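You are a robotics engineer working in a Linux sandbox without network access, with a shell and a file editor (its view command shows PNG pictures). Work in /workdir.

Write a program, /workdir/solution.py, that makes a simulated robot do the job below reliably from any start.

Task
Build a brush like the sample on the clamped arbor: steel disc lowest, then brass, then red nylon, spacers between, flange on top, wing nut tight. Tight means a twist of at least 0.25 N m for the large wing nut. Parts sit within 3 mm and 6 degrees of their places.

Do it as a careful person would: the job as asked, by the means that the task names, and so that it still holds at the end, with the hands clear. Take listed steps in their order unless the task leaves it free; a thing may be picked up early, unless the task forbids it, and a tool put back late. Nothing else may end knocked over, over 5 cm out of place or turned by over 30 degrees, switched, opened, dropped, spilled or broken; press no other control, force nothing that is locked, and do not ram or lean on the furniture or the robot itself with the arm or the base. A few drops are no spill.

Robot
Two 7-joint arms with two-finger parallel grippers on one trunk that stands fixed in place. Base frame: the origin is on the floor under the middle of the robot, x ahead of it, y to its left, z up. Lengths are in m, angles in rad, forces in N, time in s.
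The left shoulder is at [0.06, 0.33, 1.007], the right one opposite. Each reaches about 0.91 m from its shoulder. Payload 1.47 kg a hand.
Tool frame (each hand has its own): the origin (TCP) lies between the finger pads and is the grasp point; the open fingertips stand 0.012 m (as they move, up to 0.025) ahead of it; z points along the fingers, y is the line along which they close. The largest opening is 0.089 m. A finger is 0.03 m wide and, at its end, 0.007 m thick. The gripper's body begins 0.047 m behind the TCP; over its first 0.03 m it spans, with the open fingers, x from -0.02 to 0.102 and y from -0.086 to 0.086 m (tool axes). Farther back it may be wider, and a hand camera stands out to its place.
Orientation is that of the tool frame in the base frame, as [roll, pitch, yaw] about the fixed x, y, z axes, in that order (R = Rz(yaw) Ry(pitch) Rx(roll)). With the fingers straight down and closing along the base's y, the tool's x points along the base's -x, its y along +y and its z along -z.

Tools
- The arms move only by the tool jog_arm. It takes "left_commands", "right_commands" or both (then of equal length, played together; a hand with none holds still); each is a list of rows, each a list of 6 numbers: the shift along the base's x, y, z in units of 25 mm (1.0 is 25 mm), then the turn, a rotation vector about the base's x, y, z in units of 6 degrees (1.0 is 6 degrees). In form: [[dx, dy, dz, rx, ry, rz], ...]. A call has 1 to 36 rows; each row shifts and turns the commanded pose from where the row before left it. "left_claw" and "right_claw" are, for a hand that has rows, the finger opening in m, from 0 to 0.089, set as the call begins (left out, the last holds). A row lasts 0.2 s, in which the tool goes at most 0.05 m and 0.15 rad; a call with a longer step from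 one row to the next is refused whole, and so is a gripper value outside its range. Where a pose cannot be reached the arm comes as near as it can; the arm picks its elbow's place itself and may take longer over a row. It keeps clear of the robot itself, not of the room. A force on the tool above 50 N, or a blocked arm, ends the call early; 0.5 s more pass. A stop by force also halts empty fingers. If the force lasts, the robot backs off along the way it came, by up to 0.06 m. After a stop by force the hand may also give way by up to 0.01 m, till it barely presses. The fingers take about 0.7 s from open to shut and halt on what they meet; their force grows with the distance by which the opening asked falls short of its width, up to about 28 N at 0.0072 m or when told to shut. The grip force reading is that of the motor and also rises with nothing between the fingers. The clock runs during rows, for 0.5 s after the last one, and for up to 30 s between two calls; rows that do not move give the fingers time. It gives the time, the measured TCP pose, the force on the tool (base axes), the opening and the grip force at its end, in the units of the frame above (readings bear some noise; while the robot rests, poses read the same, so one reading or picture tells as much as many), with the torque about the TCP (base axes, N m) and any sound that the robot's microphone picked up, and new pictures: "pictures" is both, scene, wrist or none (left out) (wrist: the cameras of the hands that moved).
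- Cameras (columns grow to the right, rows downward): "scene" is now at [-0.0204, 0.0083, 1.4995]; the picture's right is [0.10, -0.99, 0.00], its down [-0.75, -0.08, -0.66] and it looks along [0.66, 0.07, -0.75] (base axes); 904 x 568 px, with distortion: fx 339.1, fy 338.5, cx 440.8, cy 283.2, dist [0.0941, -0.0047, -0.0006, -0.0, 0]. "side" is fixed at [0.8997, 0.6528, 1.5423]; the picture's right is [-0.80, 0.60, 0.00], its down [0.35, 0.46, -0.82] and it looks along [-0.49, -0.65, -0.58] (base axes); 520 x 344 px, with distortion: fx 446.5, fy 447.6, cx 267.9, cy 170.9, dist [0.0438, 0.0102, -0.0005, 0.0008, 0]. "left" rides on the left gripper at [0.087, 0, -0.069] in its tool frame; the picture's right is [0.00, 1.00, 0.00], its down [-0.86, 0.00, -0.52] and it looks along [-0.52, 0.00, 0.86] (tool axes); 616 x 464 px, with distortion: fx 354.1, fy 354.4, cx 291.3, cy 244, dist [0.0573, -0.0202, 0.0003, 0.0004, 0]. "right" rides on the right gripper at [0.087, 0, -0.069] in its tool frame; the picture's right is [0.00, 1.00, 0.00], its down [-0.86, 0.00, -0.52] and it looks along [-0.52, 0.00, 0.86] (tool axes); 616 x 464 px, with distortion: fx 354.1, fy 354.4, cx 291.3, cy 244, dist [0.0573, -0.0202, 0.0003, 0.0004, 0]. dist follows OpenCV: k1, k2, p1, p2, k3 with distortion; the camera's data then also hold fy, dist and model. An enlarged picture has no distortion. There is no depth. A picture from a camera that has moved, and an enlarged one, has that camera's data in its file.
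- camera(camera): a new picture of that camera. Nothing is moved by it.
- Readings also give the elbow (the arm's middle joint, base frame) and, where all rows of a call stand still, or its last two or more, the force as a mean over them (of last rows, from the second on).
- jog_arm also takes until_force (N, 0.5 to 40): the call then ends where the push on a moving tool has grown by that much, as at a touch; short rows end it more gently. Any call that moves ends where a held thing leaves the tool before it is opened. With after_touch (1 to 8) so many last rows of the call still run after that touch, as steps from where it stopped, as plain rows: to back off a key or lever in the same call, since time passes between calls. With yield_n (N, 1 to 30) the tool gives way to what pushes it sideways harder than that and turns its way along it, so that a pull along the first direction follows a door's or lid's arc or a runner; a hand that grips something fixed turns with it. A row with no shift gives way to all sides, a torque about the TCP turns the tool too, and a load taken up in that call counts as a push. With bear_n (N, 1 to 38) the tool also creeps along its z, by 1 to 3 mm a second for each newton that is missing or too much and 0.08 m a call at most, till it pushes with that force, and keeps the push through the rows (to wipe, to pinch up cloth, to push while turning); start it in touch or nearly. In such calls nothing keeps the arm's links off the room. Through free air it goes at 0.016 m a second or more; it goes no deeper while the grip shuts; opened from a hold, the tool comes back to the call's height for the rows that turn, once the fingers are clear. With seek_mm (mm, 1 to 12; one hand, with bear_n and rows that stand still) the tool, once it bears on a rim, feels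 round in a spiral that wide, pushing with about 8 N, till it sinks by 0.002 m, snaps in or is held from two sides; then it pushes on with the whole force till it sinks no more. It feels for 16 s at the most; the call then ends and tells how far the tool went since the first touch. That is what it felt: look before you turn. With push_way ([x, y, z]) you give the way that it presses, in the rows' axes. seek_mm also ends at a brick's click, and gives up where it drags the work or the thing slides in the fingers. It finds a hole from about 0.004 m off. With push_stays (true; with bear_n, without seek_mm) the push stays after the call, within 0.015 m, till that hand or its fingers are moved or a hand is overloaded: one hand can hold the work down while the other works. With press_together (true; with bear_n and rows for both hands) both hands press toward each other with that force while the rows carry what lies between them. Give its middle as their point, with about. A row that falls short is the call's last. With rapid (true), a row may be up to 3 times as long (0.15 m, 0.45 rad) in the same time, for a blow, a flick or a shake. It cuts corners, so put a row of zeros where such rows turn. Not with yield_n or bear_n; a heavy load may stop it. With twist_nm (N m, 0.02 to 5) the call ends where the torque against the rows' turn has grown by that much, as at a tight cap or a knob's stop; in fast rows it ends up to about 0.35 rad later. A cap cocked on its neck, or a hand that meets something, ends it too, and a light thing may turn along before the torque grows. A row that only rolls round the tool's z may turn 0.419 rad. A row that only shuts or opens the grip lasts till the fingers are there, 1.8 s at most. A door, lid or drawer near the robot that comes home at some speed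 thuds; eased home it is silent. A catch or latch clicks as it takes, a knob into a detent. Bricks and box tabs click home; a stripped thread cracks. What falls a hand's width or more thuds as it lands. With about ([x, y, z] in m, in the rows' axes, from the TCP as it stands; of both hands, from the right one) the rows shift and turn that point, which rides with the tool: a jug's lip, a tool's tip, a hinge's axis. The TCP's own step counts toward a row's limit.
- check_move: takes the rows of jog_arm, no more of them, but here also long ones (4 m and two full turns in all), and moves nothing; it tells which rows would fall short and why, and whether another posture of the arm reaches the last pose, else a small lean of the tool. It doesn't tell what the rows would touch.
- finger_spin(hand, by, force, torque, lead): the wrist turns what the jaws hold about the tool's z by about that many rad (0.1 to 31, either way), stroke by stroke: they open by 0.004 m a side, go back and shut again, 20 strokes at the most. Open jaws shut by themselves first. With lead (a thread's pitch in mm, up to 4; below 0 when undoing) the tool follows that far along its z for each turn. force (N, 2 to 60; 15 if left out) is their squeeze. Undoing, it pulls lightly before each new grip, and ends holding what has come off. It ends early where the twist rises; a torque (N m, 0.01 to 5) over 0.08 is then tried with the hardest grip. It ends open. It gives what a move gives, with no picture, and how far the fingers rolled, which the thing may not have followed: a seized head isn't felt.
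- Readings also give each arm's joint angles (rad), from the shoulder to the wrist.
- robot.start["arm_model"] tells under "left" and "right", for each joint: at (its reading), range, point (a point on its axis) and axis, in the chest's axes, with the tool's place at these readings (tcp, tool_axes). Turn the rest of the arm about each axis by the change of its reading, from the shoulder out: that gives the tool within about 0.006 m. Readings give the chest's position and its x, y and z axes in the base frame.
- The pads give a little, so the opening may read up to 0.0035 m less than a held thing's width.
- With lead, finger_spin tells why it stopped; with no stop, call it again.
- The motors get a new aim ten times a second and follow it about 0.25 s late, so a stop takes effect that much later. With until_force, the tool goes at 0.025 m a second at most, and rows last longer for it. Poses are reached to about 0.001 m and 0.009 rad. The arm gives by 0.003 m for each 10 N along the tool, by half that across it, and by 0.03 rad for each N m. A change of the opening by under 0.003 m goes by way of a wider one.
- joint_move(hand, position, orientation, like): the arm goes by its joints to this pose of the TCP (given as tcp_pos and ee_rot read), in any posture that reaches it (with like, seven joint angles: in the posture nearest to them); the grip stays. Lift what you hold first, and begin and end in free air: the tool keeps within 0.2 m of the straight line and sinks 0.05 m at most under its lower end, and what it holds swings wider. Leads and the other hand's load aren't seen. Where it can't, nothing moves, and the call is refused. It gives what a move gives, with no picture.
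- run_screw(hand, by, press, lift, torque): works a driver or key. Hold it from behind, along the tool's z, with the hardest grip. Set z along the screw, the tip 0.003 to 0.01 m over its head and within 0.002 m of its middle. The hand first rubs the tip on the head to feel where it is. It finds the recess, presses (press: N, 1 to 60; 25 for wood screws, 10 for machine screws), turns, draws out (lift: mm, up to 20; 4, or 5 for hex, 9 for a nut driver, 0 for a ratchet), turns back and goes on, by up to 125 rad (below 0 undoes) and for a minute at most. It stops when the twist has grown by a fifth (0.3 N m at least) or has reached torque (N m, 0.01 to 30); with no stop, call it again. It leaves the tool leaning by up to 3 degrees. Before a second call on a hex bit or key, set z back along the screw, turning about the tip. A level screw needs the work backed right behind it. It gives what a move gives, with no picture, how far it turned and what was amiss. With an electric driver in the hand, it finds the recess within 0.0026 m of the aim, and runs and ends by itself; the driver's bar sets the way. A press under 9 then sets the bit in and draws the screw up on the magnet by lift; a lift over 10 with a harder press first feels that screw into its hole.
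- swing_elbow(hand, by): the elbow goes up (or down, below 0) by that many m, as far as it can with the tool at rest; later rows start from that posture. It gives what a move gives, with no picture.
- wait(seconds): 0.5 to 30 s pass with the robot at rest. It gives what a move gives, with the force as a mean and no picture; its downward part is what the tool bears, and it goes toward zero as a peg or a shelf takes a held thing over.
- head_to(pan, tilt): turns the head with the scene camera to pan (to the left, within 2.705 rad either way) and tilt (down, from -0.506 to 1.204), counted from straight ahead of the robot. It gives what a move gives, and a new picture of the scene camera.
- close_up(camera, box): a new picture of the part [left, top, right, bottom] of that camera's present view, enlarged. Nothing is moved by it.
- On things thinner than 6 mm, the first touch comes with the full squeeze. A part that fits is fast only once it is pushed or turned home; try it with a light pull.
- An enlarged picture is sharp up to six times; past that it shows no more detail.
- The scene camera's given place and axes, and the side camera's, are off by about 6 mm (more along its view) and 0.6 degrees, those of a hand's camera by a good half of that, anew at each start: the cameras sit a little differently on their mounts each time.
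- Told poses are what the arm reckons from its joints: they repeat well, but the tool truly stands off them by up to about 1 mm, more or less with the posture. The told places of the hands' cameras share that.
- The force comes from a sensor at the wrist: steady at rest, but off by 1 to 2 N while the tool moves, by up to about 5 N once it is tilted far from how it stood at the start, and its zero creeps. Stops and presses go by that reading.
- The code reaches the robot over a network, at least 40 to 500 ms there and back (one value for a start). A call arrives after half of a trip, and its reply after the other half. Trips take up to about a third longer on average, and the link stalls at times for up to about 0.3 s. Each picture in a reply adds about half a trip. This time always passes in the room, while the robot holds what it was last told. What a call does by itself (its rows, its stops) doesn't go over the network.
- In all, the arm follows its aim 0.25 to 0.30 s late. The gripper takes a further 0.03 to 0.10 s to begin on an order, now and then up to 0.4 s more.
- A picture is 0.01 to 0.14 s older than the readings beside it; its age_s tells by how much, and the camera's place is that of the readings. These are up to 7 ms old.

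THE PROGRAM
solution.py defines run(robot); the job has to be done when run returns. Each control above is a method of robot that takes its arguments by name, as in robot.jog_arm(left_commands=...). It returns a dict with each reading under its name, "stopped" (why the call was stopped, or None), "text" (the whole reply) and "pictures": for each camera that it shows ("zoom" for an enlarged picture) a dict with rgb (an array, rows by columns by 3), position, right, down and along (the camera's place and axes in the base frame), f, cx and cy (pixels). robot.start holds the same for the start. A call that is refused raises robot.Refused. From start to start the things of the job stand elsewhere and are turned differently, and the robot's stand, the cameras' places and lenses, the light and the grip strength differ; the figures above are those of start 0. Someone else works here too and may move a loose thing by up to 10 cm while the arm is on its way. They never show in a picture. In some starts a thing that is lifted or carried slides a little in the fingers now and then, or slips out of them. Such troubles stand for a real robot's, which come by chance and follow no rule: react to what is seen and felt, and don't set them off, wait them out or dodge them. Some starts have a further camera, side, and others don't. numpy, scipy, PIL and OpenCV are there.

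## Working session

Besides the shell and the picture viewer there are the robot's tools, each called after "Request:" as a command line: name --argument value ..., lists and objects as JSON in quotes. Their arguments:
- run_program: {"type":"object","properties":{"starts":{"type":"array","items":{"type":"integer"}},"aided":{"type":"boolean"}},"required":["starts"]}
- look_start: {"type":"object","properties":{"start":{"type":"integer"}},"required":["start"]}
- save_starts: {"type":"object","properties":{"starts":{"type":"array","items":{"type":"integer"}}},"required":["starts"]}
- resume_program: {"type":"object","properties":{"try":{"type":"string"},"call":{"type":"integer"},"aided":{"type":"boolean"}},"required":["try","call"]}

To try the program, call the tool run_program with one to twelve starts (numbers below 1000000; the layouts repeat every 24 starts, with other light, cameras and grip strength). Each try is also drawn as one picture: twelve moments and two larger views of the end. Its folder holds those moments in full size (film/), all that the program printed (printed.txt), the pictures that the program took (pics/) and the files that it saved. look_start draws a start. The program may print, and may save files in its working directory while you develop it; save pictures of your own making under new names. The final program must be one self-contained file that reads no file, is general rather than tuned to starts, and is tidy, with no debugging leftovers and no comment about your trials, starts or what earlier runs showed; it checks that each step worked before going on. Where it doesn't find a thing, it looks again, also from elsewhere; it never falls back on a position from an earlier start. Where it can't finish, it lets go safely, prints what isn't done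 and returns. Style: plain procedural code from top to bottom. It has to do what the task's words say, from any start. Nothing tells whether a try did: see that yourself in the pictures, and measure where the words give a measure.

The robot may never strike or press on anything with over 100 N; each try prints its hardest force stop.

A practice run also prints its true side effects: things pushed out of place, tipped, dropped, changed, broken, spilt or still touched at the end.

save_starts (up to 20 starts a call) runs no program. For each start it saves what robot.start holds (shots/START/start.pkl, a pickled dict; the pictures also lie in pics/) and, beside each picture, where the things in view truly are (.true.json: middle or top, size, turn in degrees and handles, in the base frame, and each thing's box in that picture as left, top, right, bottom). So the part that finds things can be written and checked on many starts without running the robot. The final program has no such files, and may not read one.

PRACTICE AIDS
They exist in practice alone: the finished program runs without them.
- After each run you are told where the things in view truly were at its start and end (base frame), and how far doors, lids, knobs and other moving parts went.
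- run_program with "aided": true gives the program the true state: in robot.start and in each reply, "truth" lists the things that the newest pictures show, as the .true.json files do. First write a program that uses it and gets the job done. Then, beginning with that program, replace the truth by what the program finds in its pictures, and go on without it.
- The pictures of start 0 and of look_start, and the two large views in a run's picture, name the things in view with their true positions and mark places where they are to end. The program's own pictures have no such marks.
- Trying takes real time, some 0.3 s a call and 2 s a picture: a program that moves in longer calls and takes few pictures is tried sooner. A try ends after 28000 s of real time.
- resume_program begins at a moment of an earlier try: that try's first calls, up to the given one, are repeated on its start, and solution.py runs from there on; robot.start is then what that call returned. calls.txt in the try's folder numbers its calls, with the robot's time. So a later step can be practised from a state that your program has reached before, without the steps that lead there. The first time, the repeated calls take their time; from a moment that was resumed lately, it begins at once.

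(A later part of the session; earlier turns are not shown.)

```bash
cd /workdir/runs/004_start0; ls -R . | head -70; cat calls.txt; head -c 5000 printed.txt; grep -n "row" printed.txt | cut -c1-900
```

```text
.:
calls.txt
film
film.png
pics
printed.txt
solution.py

./film:
00_0s.png
01_0s.png
02_5s.png
03_5s.png
04_5s.png
05_10s.png
06_10s.png
07_16s.png
08_16s.png
09_16s.png
10_18s.png
11_18s.png

./pics:
000_left.json
000_left.png
000_right.json
000_right.png
000_scene.json
000_scene.png
000_side.json
000_side.png
001_zoom.json
001_zoom.png
002_zoom.json
002_zoom.png
004_right.json
004_right.png
006_zoom.json
006_zoom.png
007_right.json
007_right.png
008_zoom.json
008_zoom.png
010_right.json
010_right.png
012_zoom.json
012_zoom.png
014_right.json
014_right.png
015_zoom.json
015_zoom.png
016_right.json
016_right.png
016_scene.json
016_scene.png
1 0.1 s close_up
2 0.3 s close_up
3 2.6 s jog_arm
4 5.1 s jog_arm
5 5.2 s close_up
6 6.6 s jog_arm
7 6.7 s close_up
8 9.4 s jog_arm
9 10.5 s jog_arm
10 10.7 s close_up
11 12.8 s jog_arm
12 14.1 s jog_arm
13 14.5 s close_up
14 16.0 s jog_arm
15 16.2 s check_move
16 18.3 s jog_arm
8.17 times; it has an f, cx and cy of its own
{'position': array([-0.0204,  0.0083,  1.4995]), 'right': array([ 0.1012, -0.9949,  0.    ]), 'down': array([-0.7473, -0.076 , -0.6601]), 'along': array([ 0.6567,  0.0668, -0.7512]), 'f': 2769.1, 'cx': -28.0, 'cy': 515.0, 'age_s': 0.028} (571, 904, 3) dict_keys(['stopped', 'text', '8.17 times; it has an f, cx and cy of its own', 'truth', 'pictures'])
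time: 2.6
left_tcp_pos: [0.3001, 0.3996, 1.2395]
left_ee_rot: [-3.14, -0.002, 3.14]
left_force: [0.2, -0.3, -0.3]
left_ft_torque: [0.03, 0.03, 0.0]
left_grip_width: 0.0888
left_gripper_force: 0.1
left_joint angles: [0.88, -0.759, -0.489, 1.705, -0.382, 2.1, -2.831]
left_elbow: [-0.0281, 0.4752, 1.2521]
right_tcp_pos: [0.3545, -0.1667, 1.2164]
right_ee_rot: [-3.141, 0.0, 3.142]
right_force: [-0.1, 0.1, 0.0]
right_ft_torque: [-0.02, -0.02, 0.01]
right_grip_width: 0.0888
right_gripper_force: 0.0
right_joint angles: [1.145, -0.4, -0.433, 1.655, -0.171, 1.85, -2.445]
right_elbow: [0.0511, -0.403, 1.2949]
left joints allow a turn about the tool's z of: [1.222, -6.283]
chest position: [0.0, 0.0001, 1.0069]
chest axes: [[1.0, 0.0, -0.0001], [0.0, 1.0, 0.0001], [0.0001, -0.0001, 1.0]]
head pan, tilt: [0.101, 0.85]
time: 5.1
left_tcp_pos: [0.2999, 0.3996, 1.24]
left_ee_rot: [3.14, 0.0, -3.142]
left_force: [0.1, 0.1, 0.0]
left_ft_torque: [-0.01, 0.03, 0.01]
left_grip_width: 0.0888
left_gripper_force: 0.0
left_joint angles: [0.878, -0.757, -0.487, 1.703, -0.382, 2.101, -2.831]
left_elbow: [-0.0281, 0.4752, 1.2521]
right_tcp_pos: [0.5007, -0.0707, 1.0499]
right_ee_rot: [-3.141, -0.002, 3.14]
right_force: [-0.3, 0.0, 0.2]
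right_ft_torque: [-0.01, -0.06, 0.0]
right_grip_width: 0.0888
right_gripper_force: 0.1
right_joint angles: [1.075, 0.131, -0.586, 1.669, 0.075, 1.365, -2.663]
right_elbow: [0.124, -0.2718, 1.2921]
right joints allow a turn about the tool's z of: [6.283, -0.349]
chest position: [0.0, 0.0002, 1.0069]
chest axes: [[1.0, 0.0, 0.0], [0.0, 1.0, 0.0], [0.0, 0.0, 1.0]]
head pan, tilt: [0.101, 0.85]
time: 6.6
left_tcp_pos: [0.2999, 0.3996, 1.24]
left_ee_rot: [3.14, 0.0, -3.142]
left_force: [-0.1, 0.2, 0.0]
left_ft_torque: [-0.04, -0.01, 0.0]
left_grip_width: 0.0888
left_gripper_force: 0.0
left_joint angles: [0.878, -0.757, -0.487, 1.705, -0.382, 2.101, -2.831]
left_elbow: [-0.0281, 0.4752, 1.2521]
right_tcp_pos: [0.5395, -0.0596, 1.0004]
right_ee_rot: [-3.141, 0.0, 3.142]
right_force: [0.2, 0.2, 0.6]
right_ft_torque: [-0.03, 0.02, 0.01]
right_grip_width: 0.0888
right_gripper_force: 0.0
right_joint angles: [1.0, 0.295, -0.569, 1.621, 0.166, 1.274, -2.74]
right_elbow: [0.1533, -0.2379, 1.2742]
right joints allow a turn about the tool's z of: [6.283, -0.349]
chest position: [0.0, 0.0002, 1.0069]
chest axes: [[1.0, 0.0, 0.0], [0.0, 1.0, 0.0], [0.0, 0.0, 1.0]]
head pan, tilt: [0.101, 0.85]
time: 9.4
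left_tcp_pos: [0.2999, 0.3997, 1.24]
left_ee_rot: [3.142, -0.002, -3.142]
left_force: [0.1, 0.3, 0.0]
left_ft_torque: [-0.05, 0.03, 0.01]
left_grip_width: 0.0888
left_gripper_force: 0.1
left_joint angles: [0.88, -0.757, -0.489, 1.703, -0.382, 2.101, -2.831]
left_elbow: [-0.0281, 0.4752, 1.2521]
right_tcp_pos: [0.4593, -0.3192, 1.0197]
right_ee_rot: [3.14, 0.0, 3.142]
right_force: [-0.4, 0.0, 0.2]
right_ft_torque: [0.0, -0.04, 0.0]
right_grip_width: 0.0888
right_gripper_force: 0.1
right_joint angles: [0.874, -0.37, -0.735, 2.155, -0.255, 1.274, -2.892]
right_elbow: [0.0421, -0.4059, 1.294]
right joints allow a turn about the tool's z of: [6.109, -0.873]
chest position: [0.0, 0.0003, 1.0069]
chest axes: [[1.0, 0.0, 0.0], [0.0, 1.0, -0.0001], [0.0, 0.0001, 1.0]]
head pan, tilt: [0.101, 0.85]
time: 10.5
left_tcp_pos: [0.2999, 0.3996, 1.24]
left_ee_rot: [3.142, 0.0, -3.142]
left_force: [0.1, 0.2, 0.0]
left_ft_torque: [-0.03, 0.03, 0.01]
left_grip_width: 0.0888
left_gripper_force: 0.0
left_joint angles: [0.88, -0.757, -0.487, 1.703, -0.382, 2.101, -2.831]
left_elbow: [-0.0281, 0.4752, 1.2521]
right_tcp_pos: [0.461, -0.3202, 0.9798]
right_ee_rot: [-3.141, -0.002, 3.142]
right_force: [-0.5, -0.2, -0.5]
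right_ft_torque: [0.04, -0.07, 0.0]
right_grip_width: 0.0888
right_gripper_force: 0.0
right_joint angles: [0.871, -0.335, -0.766, 2.243, -0.251, 1.157, -2.904]
right_elbow: [0.0487, -0.3999, 1.2961]
right joints allow a turn about the tool's z of: [6.109, -0.873]
chest position: [0.0, 0.0002, 1.0069]
chest axes: [[1.0, 0.0, 0.0], [0.0, 1.0, 0.0], [0.0, 0.0, 1.0]]
head pan, tilt: [0.101, 0.85]
time: 12.8
left_tcp_pos: [0.3, 0.3995, 1.24]
left_ee_rot: [3.14, -0.002, -3.142]
left_force: [0.1, 0.1, 0.1]
left_ft_torque: [-0.02, 0.02, 0.0]
left_grip_width: 0.0888
left_gripper_force: 0.0
left_joint angles: [0.878, -0.757, -0.487, 1.703, -0.382, 2.101, -2.831]
left_elbow: [-0.0281, 0.4752, 1.2521]
right_tcp_pos: [0.4476, -0.1383, 0.9806]
right_ee_rot: [-3.14, 0.0, 3.14]
right_force: [0.0, -0.2, -0.1]
right_ft_torque: [0.03, -0.01, 0.0]
right_grip_width: 0.0888
right_gripper_force: 0.1
right_joint angles: [1.025, -0.154, -0.538, 2.145, -0.089, 1.131171:{'stopped': None, 'text': 'right hand would fall short: row 1, 2, 3 (row 1: joint 7 at its end (1 is at the shoulder); short by 0.0 m and 0.227 rad; another posture of the arm reaches the last pose)', 'right hand would fall short': 'row 1, 2, 3 (row 1: joint 7 at its end (1 is at the shoulder); short by 0.0 m and 0.227 rad; another posture of the arm reaches the last pose)', 'truth': [{'name': 'steel brush disc', 'centre': [0.479, -0.029, 0.855], 'size': [0.052, 0.052, 0.01], 'yaw': -123.0, 'tilt': 0, 'foot_top_z': [0.85, 0.86]}, {'name': 'arbor spacer', 'centre': [0.475, -0.191, 0.854], 'size': [0.022, 0.022, 0.009], 'yaw': -98.0, 'tilt': 0, 'foot_top_z': [0.85, 0.859]}, {'name': 'brass brush disc', 'centre': [0.593, 0.186, 0.855], 'size': [0.052, 0.052, 0.01], 'yaw': -115.0, 'tilt': 0, 'foot_top_z': [0.85, 0.86]}, {'name': 'arbor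 spacer', 'centre': [0.469, 0.062, 0.854], 'size': [0
```

View /workdir/runs/004_start0/film.png

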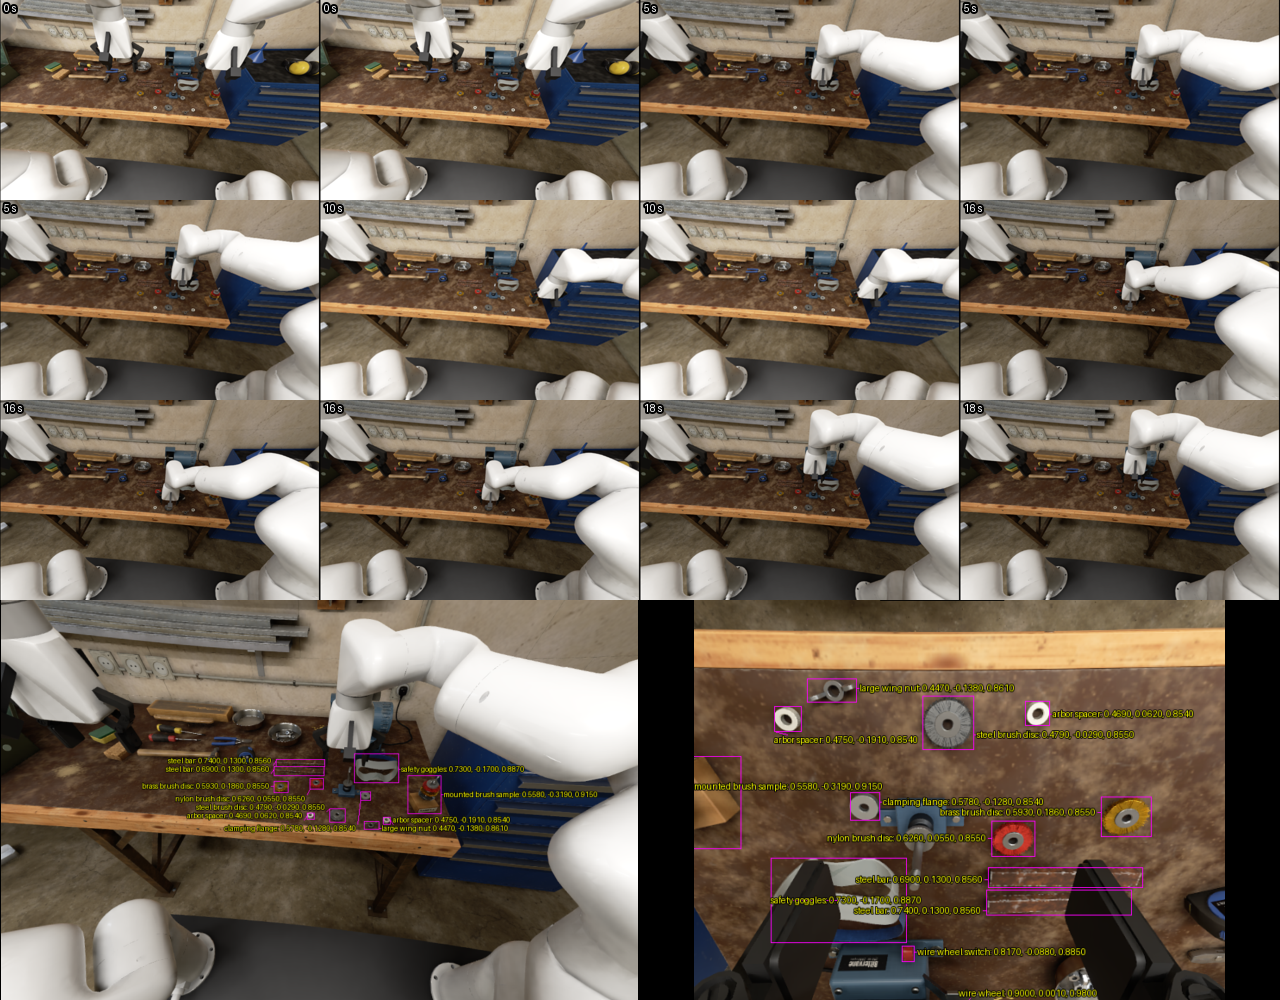

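```bash
cd /workdir; cat > mont.py <<'E'
import sys
from PIL import Image, ImageDraw
out=sys.argv[1]; cols=int(sys.argv[2]); w=int(sys.argv[3]); fs=sys.argv[4:]
ims=[Image.open(f).convert('RGB') for f in fs]
ims=[i.resize((w,int(i.height*w/i.width)),Image.LANCZOS) for i in ims]
h=max(i.height for i in ims)
W=Image.new('RGB',(w*cols,h*((len(ims)+cols-1)//cols)))
for k,i in enumerate(ims):
    ImageDraw.Draw(i).text((3,3),'/'.join(fs[k].split('/')[-3:]),fill=(255,255,0))
    W.paste(i,(w*(k%cols),h*(k//cols)))
W.save(out)
E
cd runs/004_start0/pics; python3 /workdir/mont.py /workdir/pics/a.png 2 904 001_zoom.png 002_zoom.png;  python3 /workdir/mont.py /workdir/pics/b.png 3 616 004_right.png 006_zoom.png 007_right.png 008_zoom.png 010_right.png 012_zoom.png 014_right.png 015_zoom.png 016_right.png
```

```text
(no output)
```

View /workdir/pics/a.png

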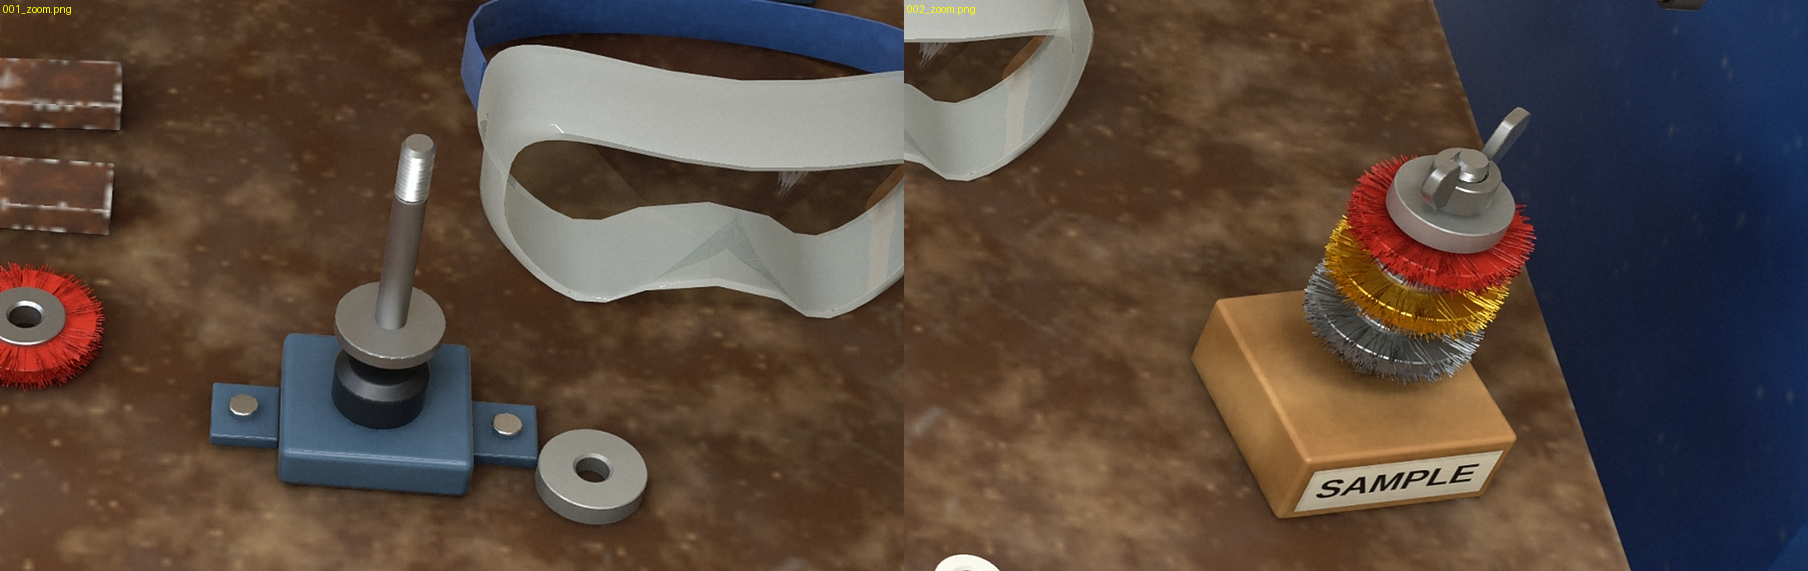

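View /workdir/pics/b.png

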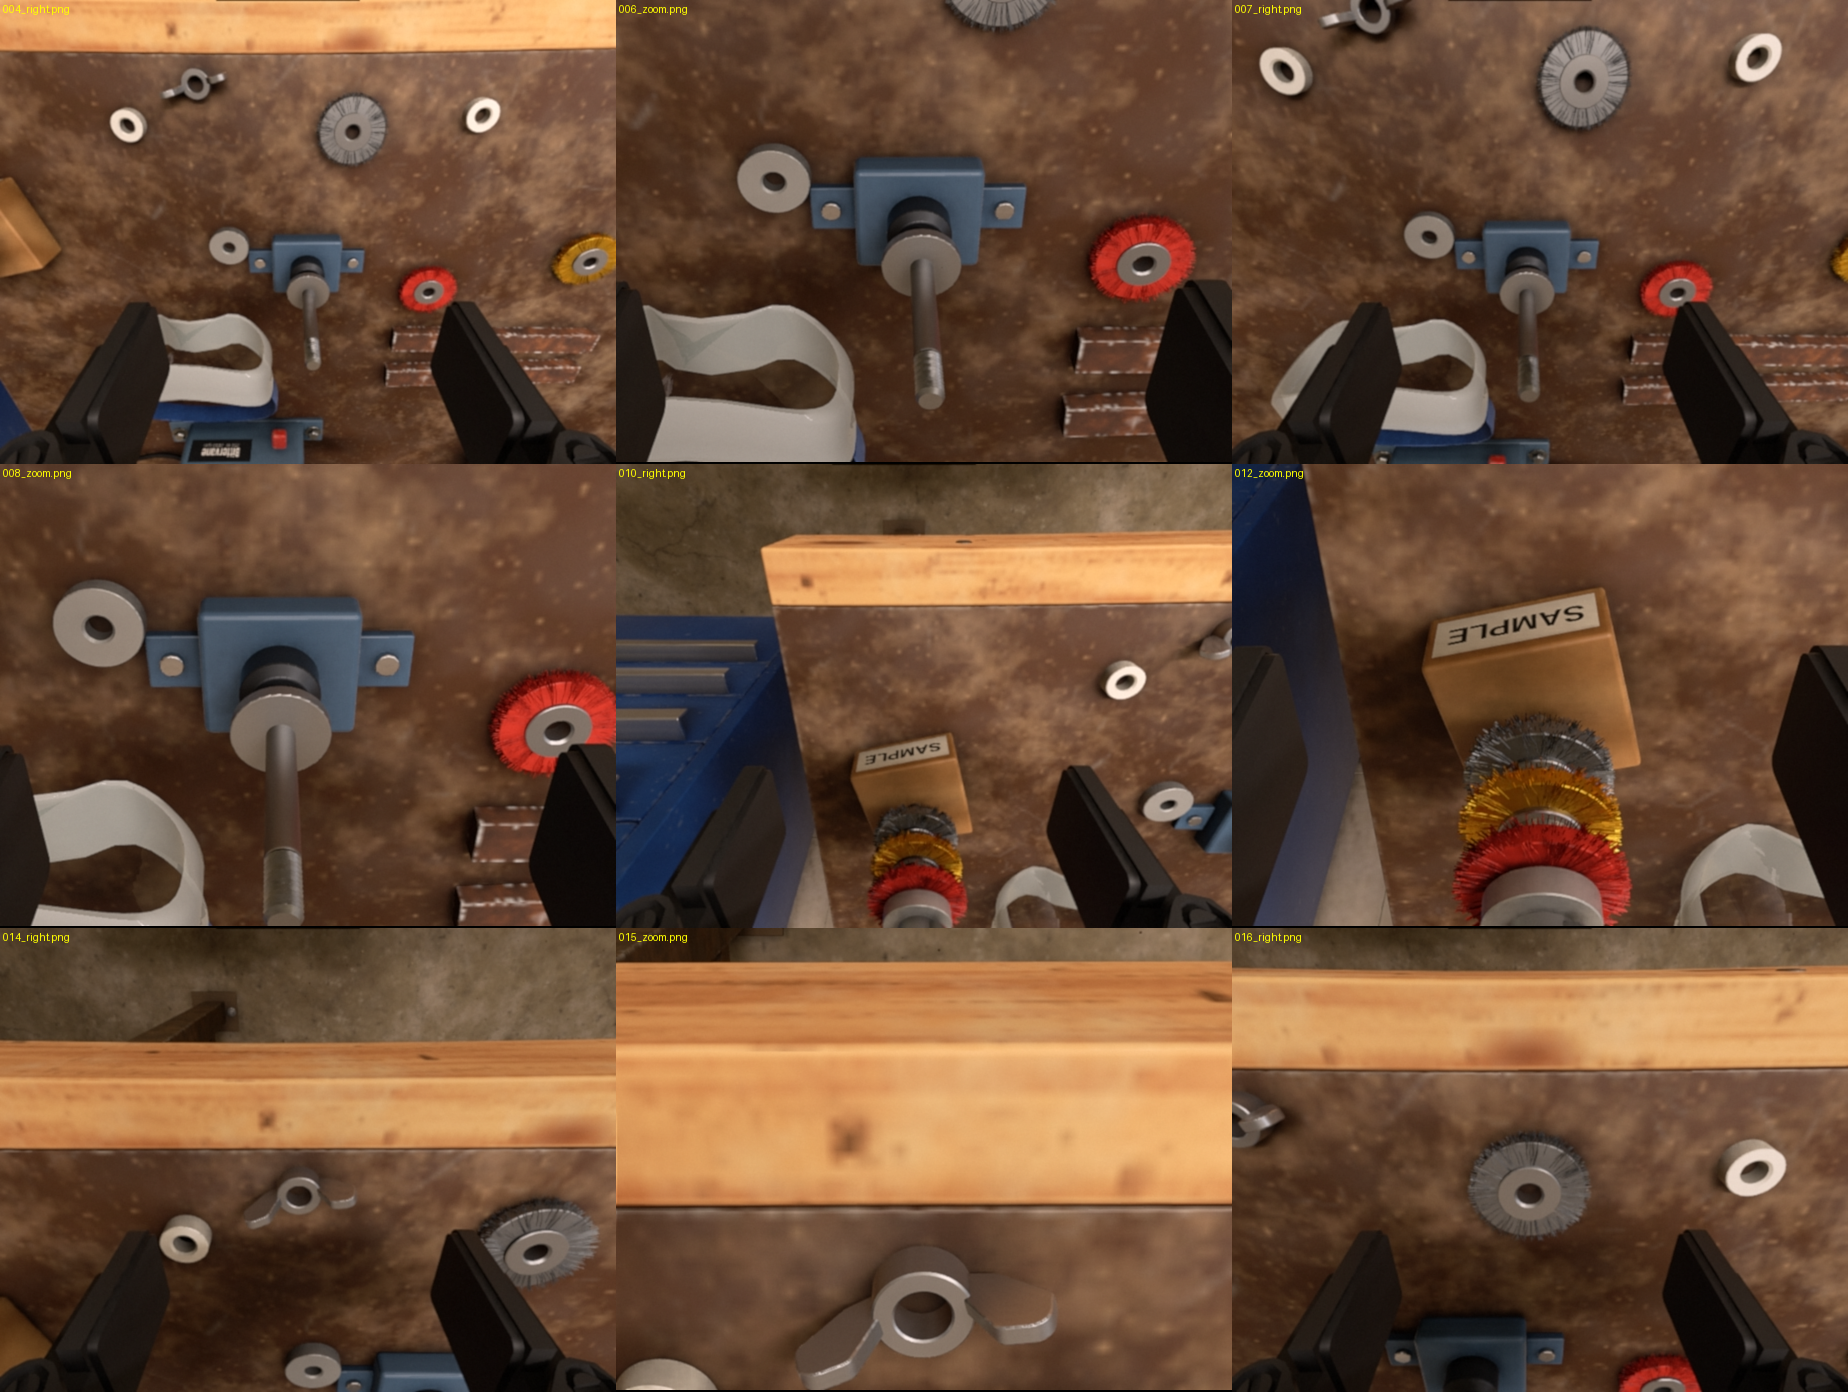

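```bash
cd /workdir; cat > lib.py <<'E'
import json, numpy as np, cv2
from PIL import Image
def load(p):
    p=p.replace('.png','')
    c=json.load(open(p+'.json'))
    for k in ('position','right','down','along'): c[k]=np.array(c[k])
    if 'dist' in c: c['dist']=np.array(c['dist'],float)
    c['rgb']=np.array(Image.open(p+'.png').convert('RGB')); return c
def K(c): return np.array([[c['f'],0,c['cx']],[0,c.get('fy',c['f']),c['cy']],[0,0,1.]])
def ray(c,uv):
    n=cv2.undistortPoints(np.array(uv,float).reshape(-1,1,2),K(c),c.get('dist',np.zeros(5))).reshape(-1,2)
    d=n[:,:1]*c['right']+n[:,1:]*c['down']+c['along']; return d/np.linalg.norm(d,axis=1,keepdims=True)
def tri(obs):
    A=np.zeros((3,3));b=np.zeros(3)
    for c,uv in obs:
        d=ray(c,uv)[0];M=np.eye(3)-np.outer(d,d);A+=M;b+=M@c['position']
    p=np.linalg.solve(A,b); return p,[np.linalg.norm(np.cross(p-c['position'],ray(c,uv)[0])) for c,uv in obs]
def onz(c,uv,z):
    d=ray(c,uv); return c['position']+d*((z-c['position'][2])/d[:,2:3])
E
python3 - <<'E'
from lib import *
np.set_printoptions(precision=4,suppress=True)
d='runs/004_start0/pics/'
s=load(d+'001_zoom');a=load(d+'006_zoom');b=load(d+'008_zoom');b0=load(d+'007_right')
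print(a['rgb'].shape,{k:v for k,v in a.items() if k!='rgb'})
print('tip',tri([(s,(418,144)),(a,(930-616,402)),(b0,(1528-1232,396))]))
print('collar',tri([(s,(390,322)),(a,(921-616,264)),(b,(280,733-464))]))
print('bolt',tri([(s,(243,404)),(a,(1004-616,211)),(b,(387,665-464))]))
print('bolt',tri([(s,(507,423)),(a,(831-616,211)),(b,(171,665-464))]))
print('flange',tri([(s,(592,467)),(a,(773-616,181)),(b,(98,627-464))]))
print(onz(b,[(171,201),(387,201),(98,163),(146,172),(414,166),(151,222),(412,221)],0.858))
for z in (0.87,0.875):print(onz(b,[(199,150),(361,149),(206,266),(356,266)],z))
for z in (0.90,0.905,.91):print(onz(b,[(230,269),(331,269),(280,269),(266,269),(295,269)],z))
print(onz(s,[(418,144)],.97),onz(s,[(418,144)],.98))
E
```

```text
(462, 616, 3) {'position': array([ 0.4132, -0.0704,  1.1186]), 'right': array([0.0019, 1.    , 0.0003]), 'down': array([ 0.8573, -0.0018,  0.5149]), 'along': array([ 0.5149, -0.0008, -0.8573]), 'f': 660.4, 'cx': 273.7, 'cy': 174.4, 'age_s': 0.022}
tip (array([ 0.5992, -0.0575,  0.9645]), [np.float64(0.0031238110468327293), np.float64(0.0016400345356902175), np.float64(0.0015103020368836973)])
collar (array([ 0.5761, -0.0573,  0.9168]), [np.float64(0.0017009766531991353), np.float64(0.001476388728418253), np.float64(0.00029785279656770745)])
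bolt (array([ 0.5854, -0.0171,  0.8669]), [np.float64(0.0021507785349912903), np.float64(0.0013496058415913008), np.float64(0.0008028444538670862)])
bolt (array([ 0.5782, -0.0961,  0.8764]), [np.float64(0.0006429360186284509), np.float64(0.000761889731394269), np.float64(0.0011188578633022025)])
flange (array([ 0.5655, -0.1214,  0.8721]), [np.float64(0.0015551565107240124), np.float64(0.0009420085059732794), np.float64(0.001698402429068435)])
[[ 0.5905 -0.0984  0.858 ]
 [ 0.5905 -0.0159  0.858 ]
 [ 0.5737 -0.124   0.858 ]
 [ 0.5776 -0.1067  0.858 ]
 [ 0.5751 -0.0073  0.858 ]
 [ 0.6002 -0.107   0.858 ]
 [ 0.5999 -0.0054  0.858 ]]
[[ 0.5616 -0.0849  0.87  ]
 [ 0.5613 -0.0292  0.87  ]
 [ 0.6124 -0.0852  0.87  ]
 [ 0.6125 -0.0277  0.87  ]]
[[ 0.5589 -0.0842  0.875 ]
 [ 0.5585 -0.0299  0.875 ]
 [ 0.6084 -0.0845  0.875 ]
 [ 0.6084 -0.0284  0.875 ]]
[[ 0.5894 -0.0735  0.9   ]
 [ 0.5895 -0.0405  0.9   ]
 [ 0.5895 -0.0572  0.9   ]
 [ 0.5895 -0.0617  0.9   ]
 [ 0.5895 -0.0523  0.9   ]]
[[ 0.5854 -0.0731  0.905 ]
 [ 0.5854 -0.0411  0.905 ]
 [ 0.5854 -0.0572  0.905 ]
 [ 0.5854 -0.0617  0.905 ]
 [ 0.5854 -0.0525  0.905 ]]
[[ 0.5813 -0.0727  0.91  ]
 [ 0.5813 -0.0416  0.91  ]
 [ 0.5813 -0.0573  0.91  ]
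 [ 0.5813 -0.0616  0.91  ]
 [ 0.5813 -0.0527  0.91  ]]
[[ 0.5973 -0.0582  0.97  ]] [[ 0.5856 -0.057   0.98  ]]
```

```bash
cd /workdir; cat > exp_base.py <<'E'
import numpy as np, pickle, cv2
from scipy.spatial.transform import Rotation as Rot
np.set_printoptions(precision=4,suppress=True,linewidth=200)
S={}
def pose(h):
    r=S['r']; return np.array(r[h+'_tcp_pos']), Rot.from_euler('xyz',r[h+'_ee_rot'])
def show(h,tag=''):
    r=S['r']; print(tag,r['time'],r[h+'_tcp_pos'],r[h+'_ee_rot'],'F',r[h+'_force'],'T',r[h+'_ft_torque'],'w',r[h+'_grip_width'],r[h+'_gripper_force'],'j7',r[h+'_joint angles'][6],r['stopped'],[l for l in r['text'].split('\n') if not l.startswith(('left','right','chest','head','time'))])
def rel(h,d,rv=(0,0,0),n=1,claw=None,rest=0,tag='',**kw):
    d=np.array(d,float);rv=np.array(rv,float)
    rows=[list(d/n/0.025)+list(np.degrees(rv)/n/6)]*n+[[0]*6]*rest
    a={h+'_commands':rows}
    if claw is not None: a[h+'_claw']=claw
    S['r']=S['robot'].jog_arm(**a,**kw); show(h,tag); return S['r']
def go(h,p,R=None,claw=None,step=0.03,rest=2,**kw):
    p0,R0=pose(h)
    d=np.array(p)-p0; rv=(R*R0.inv()).as_rotvec() if R is not None else np.zeros(3)
    n=int(max(1,np.ceil(np.linalg.norm(d)/step),np.ceil(np.linalg.norm(rv)/0.14)))
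    return rel(h,d,rv,n,claw,rest,tag='go %s'%np.array(p),**kw)
def down(yaw,tilt=0): return Rot.from_euler('xyz',[np.pi,0,np.pi+np.radians(yaw)])*Rot.from_euler('y',np.radians(tilt))
def snap(h,name,box=None):
    r=S['robot'].camera(camera=h) if box is None else S['robot'].close_up(camera=h,box=box)
    c=list(r['pictures'].values())[0]
    c=dict(c); c['r']={k:v for k,v in S['r'].items() if k not in('pictures','text')}; c['truth']=r.get('truth')
    pickle.dump(c,open(name+'.pkl','wb')); return c
def wait(h,s=0.5):
    S['r']=S['robot'].wait(seconds=s); show(h,'wait')
E
cat exp_base.py > solution.py; cat >> solution.py <<'E'
def run(robot):
    S['robot']=robot; S['r']=robot.start; h='right'
    go('left',[0.3,0.4,1.24])
    k=0
    for p,yaw,tilt in [([.50,-.06,1.08],0,0),([.58,-.06,1.04],0,0),([.58,-.03,1.04],-60,0),([.55,-.03,1.04],-120,0),([.55,-.06,1.04],-180,0),([.55,-.06,1.06],-180,30),([.55,-.06,1.06],-90,0),([.50,-.06,1.06],0,0),([.50,-.06,1.06],0,30),([.50,-.06,1.06],0,0)]:
        go(h,p,down(yaw,tilt)); wait(h); snap(h,'cal%d'%k); k+=1
    go(h,[.50,-.12,1.0],down(0)); 
    for d in [(.0005,0,0),(.0005,0,0),(0,.0003,0),(0,0,-.0003)]: rel(h,d,rest=2); wait(h)
    for w in (0.088,0.07,0.05,0.035,0.02,0.0):
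        go(h,[.51,-.11,.89],down(0),claw=w); rel(h,(0,0,-.04),n=16,until_force=3); wait(h)
        if w in (0.05,0.02): snap(h,'touch%d'%(w*1000))
        rel(h,(0,0,.005),rest=2)
    go(h,[.51,-.11,.92]);go(h,[.479,-.029,.92],claw=.07); snap(h,'pre')
    go(h,[.479,-.029,.875]); rel(h,(0,0,0),n=5,claw=0.04); wait(h); snap(h,'held'); snap(h,'heldz',[200,200,400,350])
    go(h,[.479,-.029,1.02]);snap(h,'held2')
    go(h,[.595,-.061,1.0]);snap(h,'over'); snap('scene','s1')
    rel(h,(0,0,-.09),n=30,until_force=4,pictures='both'); wait(h)
    print([t for t in S['r']['truth'] if 'steel brush' in t['name']])
E
```

```text
(no output)
```

Request:
run_program --starts '[0]' --aided true

```text
start 0: the program ran to its end; ended at 109 s after 81 calls; force stops 0; side effects: wb steel is still touched; picture: runs/005_start0/film.png
truly, at the start (base frame, m): steel brush disc middle [0.479, -0.029, 0.855], turned -123.0 degrees; arbor spacer middle [0.475, -0.191, 0.854], turned -98.0 degrees; brass brush disc middle [0.593, 0.186, 0.855], turned -115.0 degrees; arbor spacer middle [0.469, 0.062, 0.854], turned -167.0 degrees; nylon brush disc middle [0.626, 0.055, 0.855], turned -12.0 degrees; clamping flange middle [0.578, -0.128, 0.854], turned -118.0 degrees; large wing nut middle [0.447, -0.138, 0.861], turned -74.0 degrees; mounted brush sample middle [0.558, -0.319, 0.915], turned -76.0 degrees
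truly, at the end (base frame, m): steel brush disc middle [0.595, -0.06, 0.905], turned -123.0 degrees; arbor spacer middle [0.475, -0.191, 0.854], turned -98.0 degrees; brass brush disc middle [0.593, 0.186, 0.855], turned -115.0 degrees; arbor spacer middle [0.469, 0.062, 0.854], turned -167.0 degrees; nylon brush disc middle [0.626, 0.055, 0.855], turned -12.0 degrees; clamping flange middle [0.578, -0.128, 0.854], turned -118.0 degrees; large wing nut middle [0.447, -0.138, 0.861], turned -74.0 degrees; safety goggles middle [0.73, -0.17, 0.887], turned -90.0 degrees; steel bar middle [0.69, 0.13, 0.856], turned -90.0 degrees; steel bar middle [0.74, 0.13, 0.856], turned -87.0 degrees; mounted brush sample middle [0.558, -0.319, 0.915], turned -76.0 degrees; wire wheel middle [0.9, 0.001, 0.98], turned to 0.0 degrees (shut 0.0, open 360.0); washer middle [0.872, 0.197, 0.865], turned 128.0 degrees; nut middle [0.9, 0.183, 0.868], turned 139.0 degrees; nut middle [0.865, 0.228, 0.868], turned -121.0 degrees; bolt middle [0.898, 0.222, 0.873], turned 90.0 degrees
truly, parts that move: wire wheel switch turns from 0 (shut) to 35 (open) degrees: -0 at the start, -0 to -0 on the way, -0 at the end; wire wheel turns from 0 (shut) to 360 (open) degrees: 0 at the start, 0 to 0 on the way, 0 at the end
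 0.1, -0.1] T [-0.02, -0.02, 0.0] w 0.0 22.4 j7 -2.843 None []
 86.7 [0.5096, -0.1097, 0.8744] [-3.137, 0.0, -3.138] F [0.2, -0.1, 0.3] T [-0.01, 0.0, 0.01] w 0.0 22.1 j7 -2.857 stopped in row 8 (right hand): the force on the tool changed by as much as was asked; the commanded pose now lies on the row's line, as far along as the tool got ["stopped in row 8 (right hand): the force on the tool changed by as much as was asked; the commanded pose now lies on the row's line, as far along as the tool got"]
wait 87.8 [0.5096, -0.1097, 0.8744] [-3.138, 0.0, -3.138] F [-0.1, -0.1, 0.1] T [0.0, -0.01, 0.01] w 0.0 22.5 j7 -2.857 None []
 89.0 [0.5098, -0.1094, 0.8795] [-3.138, 0.0, -3.138] F [-0.1, -0.1, -0.4] T [0.01, -0.02, 0.0] w 0.0 22.7 j7 -2.852 None []
go [ 0.51 -0.11  0.92] 90.5 [0.5102, -0.1106, 0.9201] [-3.138, 0.0, -3.138] F [-0.2, -0.2, -0.3] T [0.02, -0.04, 0.01] w 0.0 22.4 j7 -2.805 None []
go [ 0.479 -0.029  0.92 ] 92.1 [0.4786, -0.0287, 0.9198] [-3.138, 0.0, -3.138] F [0.2, -0.1, -0.3] T [0.01, 0.01, 0.0] w 0.0703 0.2 j7 -2.642 None []
go [ 0.479 -0.029  0.875] 93.7 [0.4794, -0.0292, 0.875] [-3.138, 0.0, -3.138] F [0.2, 0.0, -0.2] T [-0.01, 0.02, 0.0] w 0.0703 0.2 j7 -2.695 None []
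 95.6 [0.4794, -0.0293, 0.8752] [-3.138, 0.0, -3.138] F [-0.1, -0.4, 0.3] T [0.06, -0.03, 0.01] w 0.0521 27.4 j7 -2.695 None []
wait 96.7 [0.4794, -0.0293, 0.8752] [-3.138, 0.0, -3.138] F [-0.1, -0.3, 0.3] T [0.05, -0.03, 0.0] w 0.0521 27.2 j7 -2.695 None []
go [ 0.479 -0.029  1.02 ] 99.1 [0.4788, -0.0289, 1.0202] [-3.138, 0.0, -3.138] F [-0.2, -0.1, -0.8] T [0.01, -0.04, 0.0] w 0.0521 27.9 j7 -2.594 None []
go [ 0.595 -0.061  1.   ] 101.3 [0.5946, -0.0605, 0.9995] [-3.138, 0.0, -3.138] F [-0.1, 0.1, -0.9] T [-0.02, -0.03, 0.0] w 0.0521 28.4 j7 -2.862 None []
 107.9 [0.5958, -0.0603, 0.9253] [-3.138, 0.0, -3.138] F [-0.1, 0.2, 0.4] T [-0.01, -0.01, 0.0] w 0.0521 28.0 j7 -2.892 stopped in row 28 (right hand): the force on the tool changed by as much as was asked; the commanded pose now lies on the row's line, as far along as the tool got ["stopped in row 28 (right hand): the force on the tool changed by as much as was asked; the commanded pose now lies on the row's line, as far along as the tool got"]
wait 109.1 [0.5951, -0.0601, 0.9253] [-3.138, 0.0, -3.138] F [1.8, 1.1, -0.4] T [0.03, -0.04, 0.01] w 0.0521 27.8 j7 -2.89 None []
[{'name': 'steel brush disc', 'centre': [0.595, -0.06, 0.905], 'size': [0.052, 0.052, 0.01], 'yaw': -123.0, 'tilt': 0, 'foot_top_z': [0.9, 0.91]}]
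```

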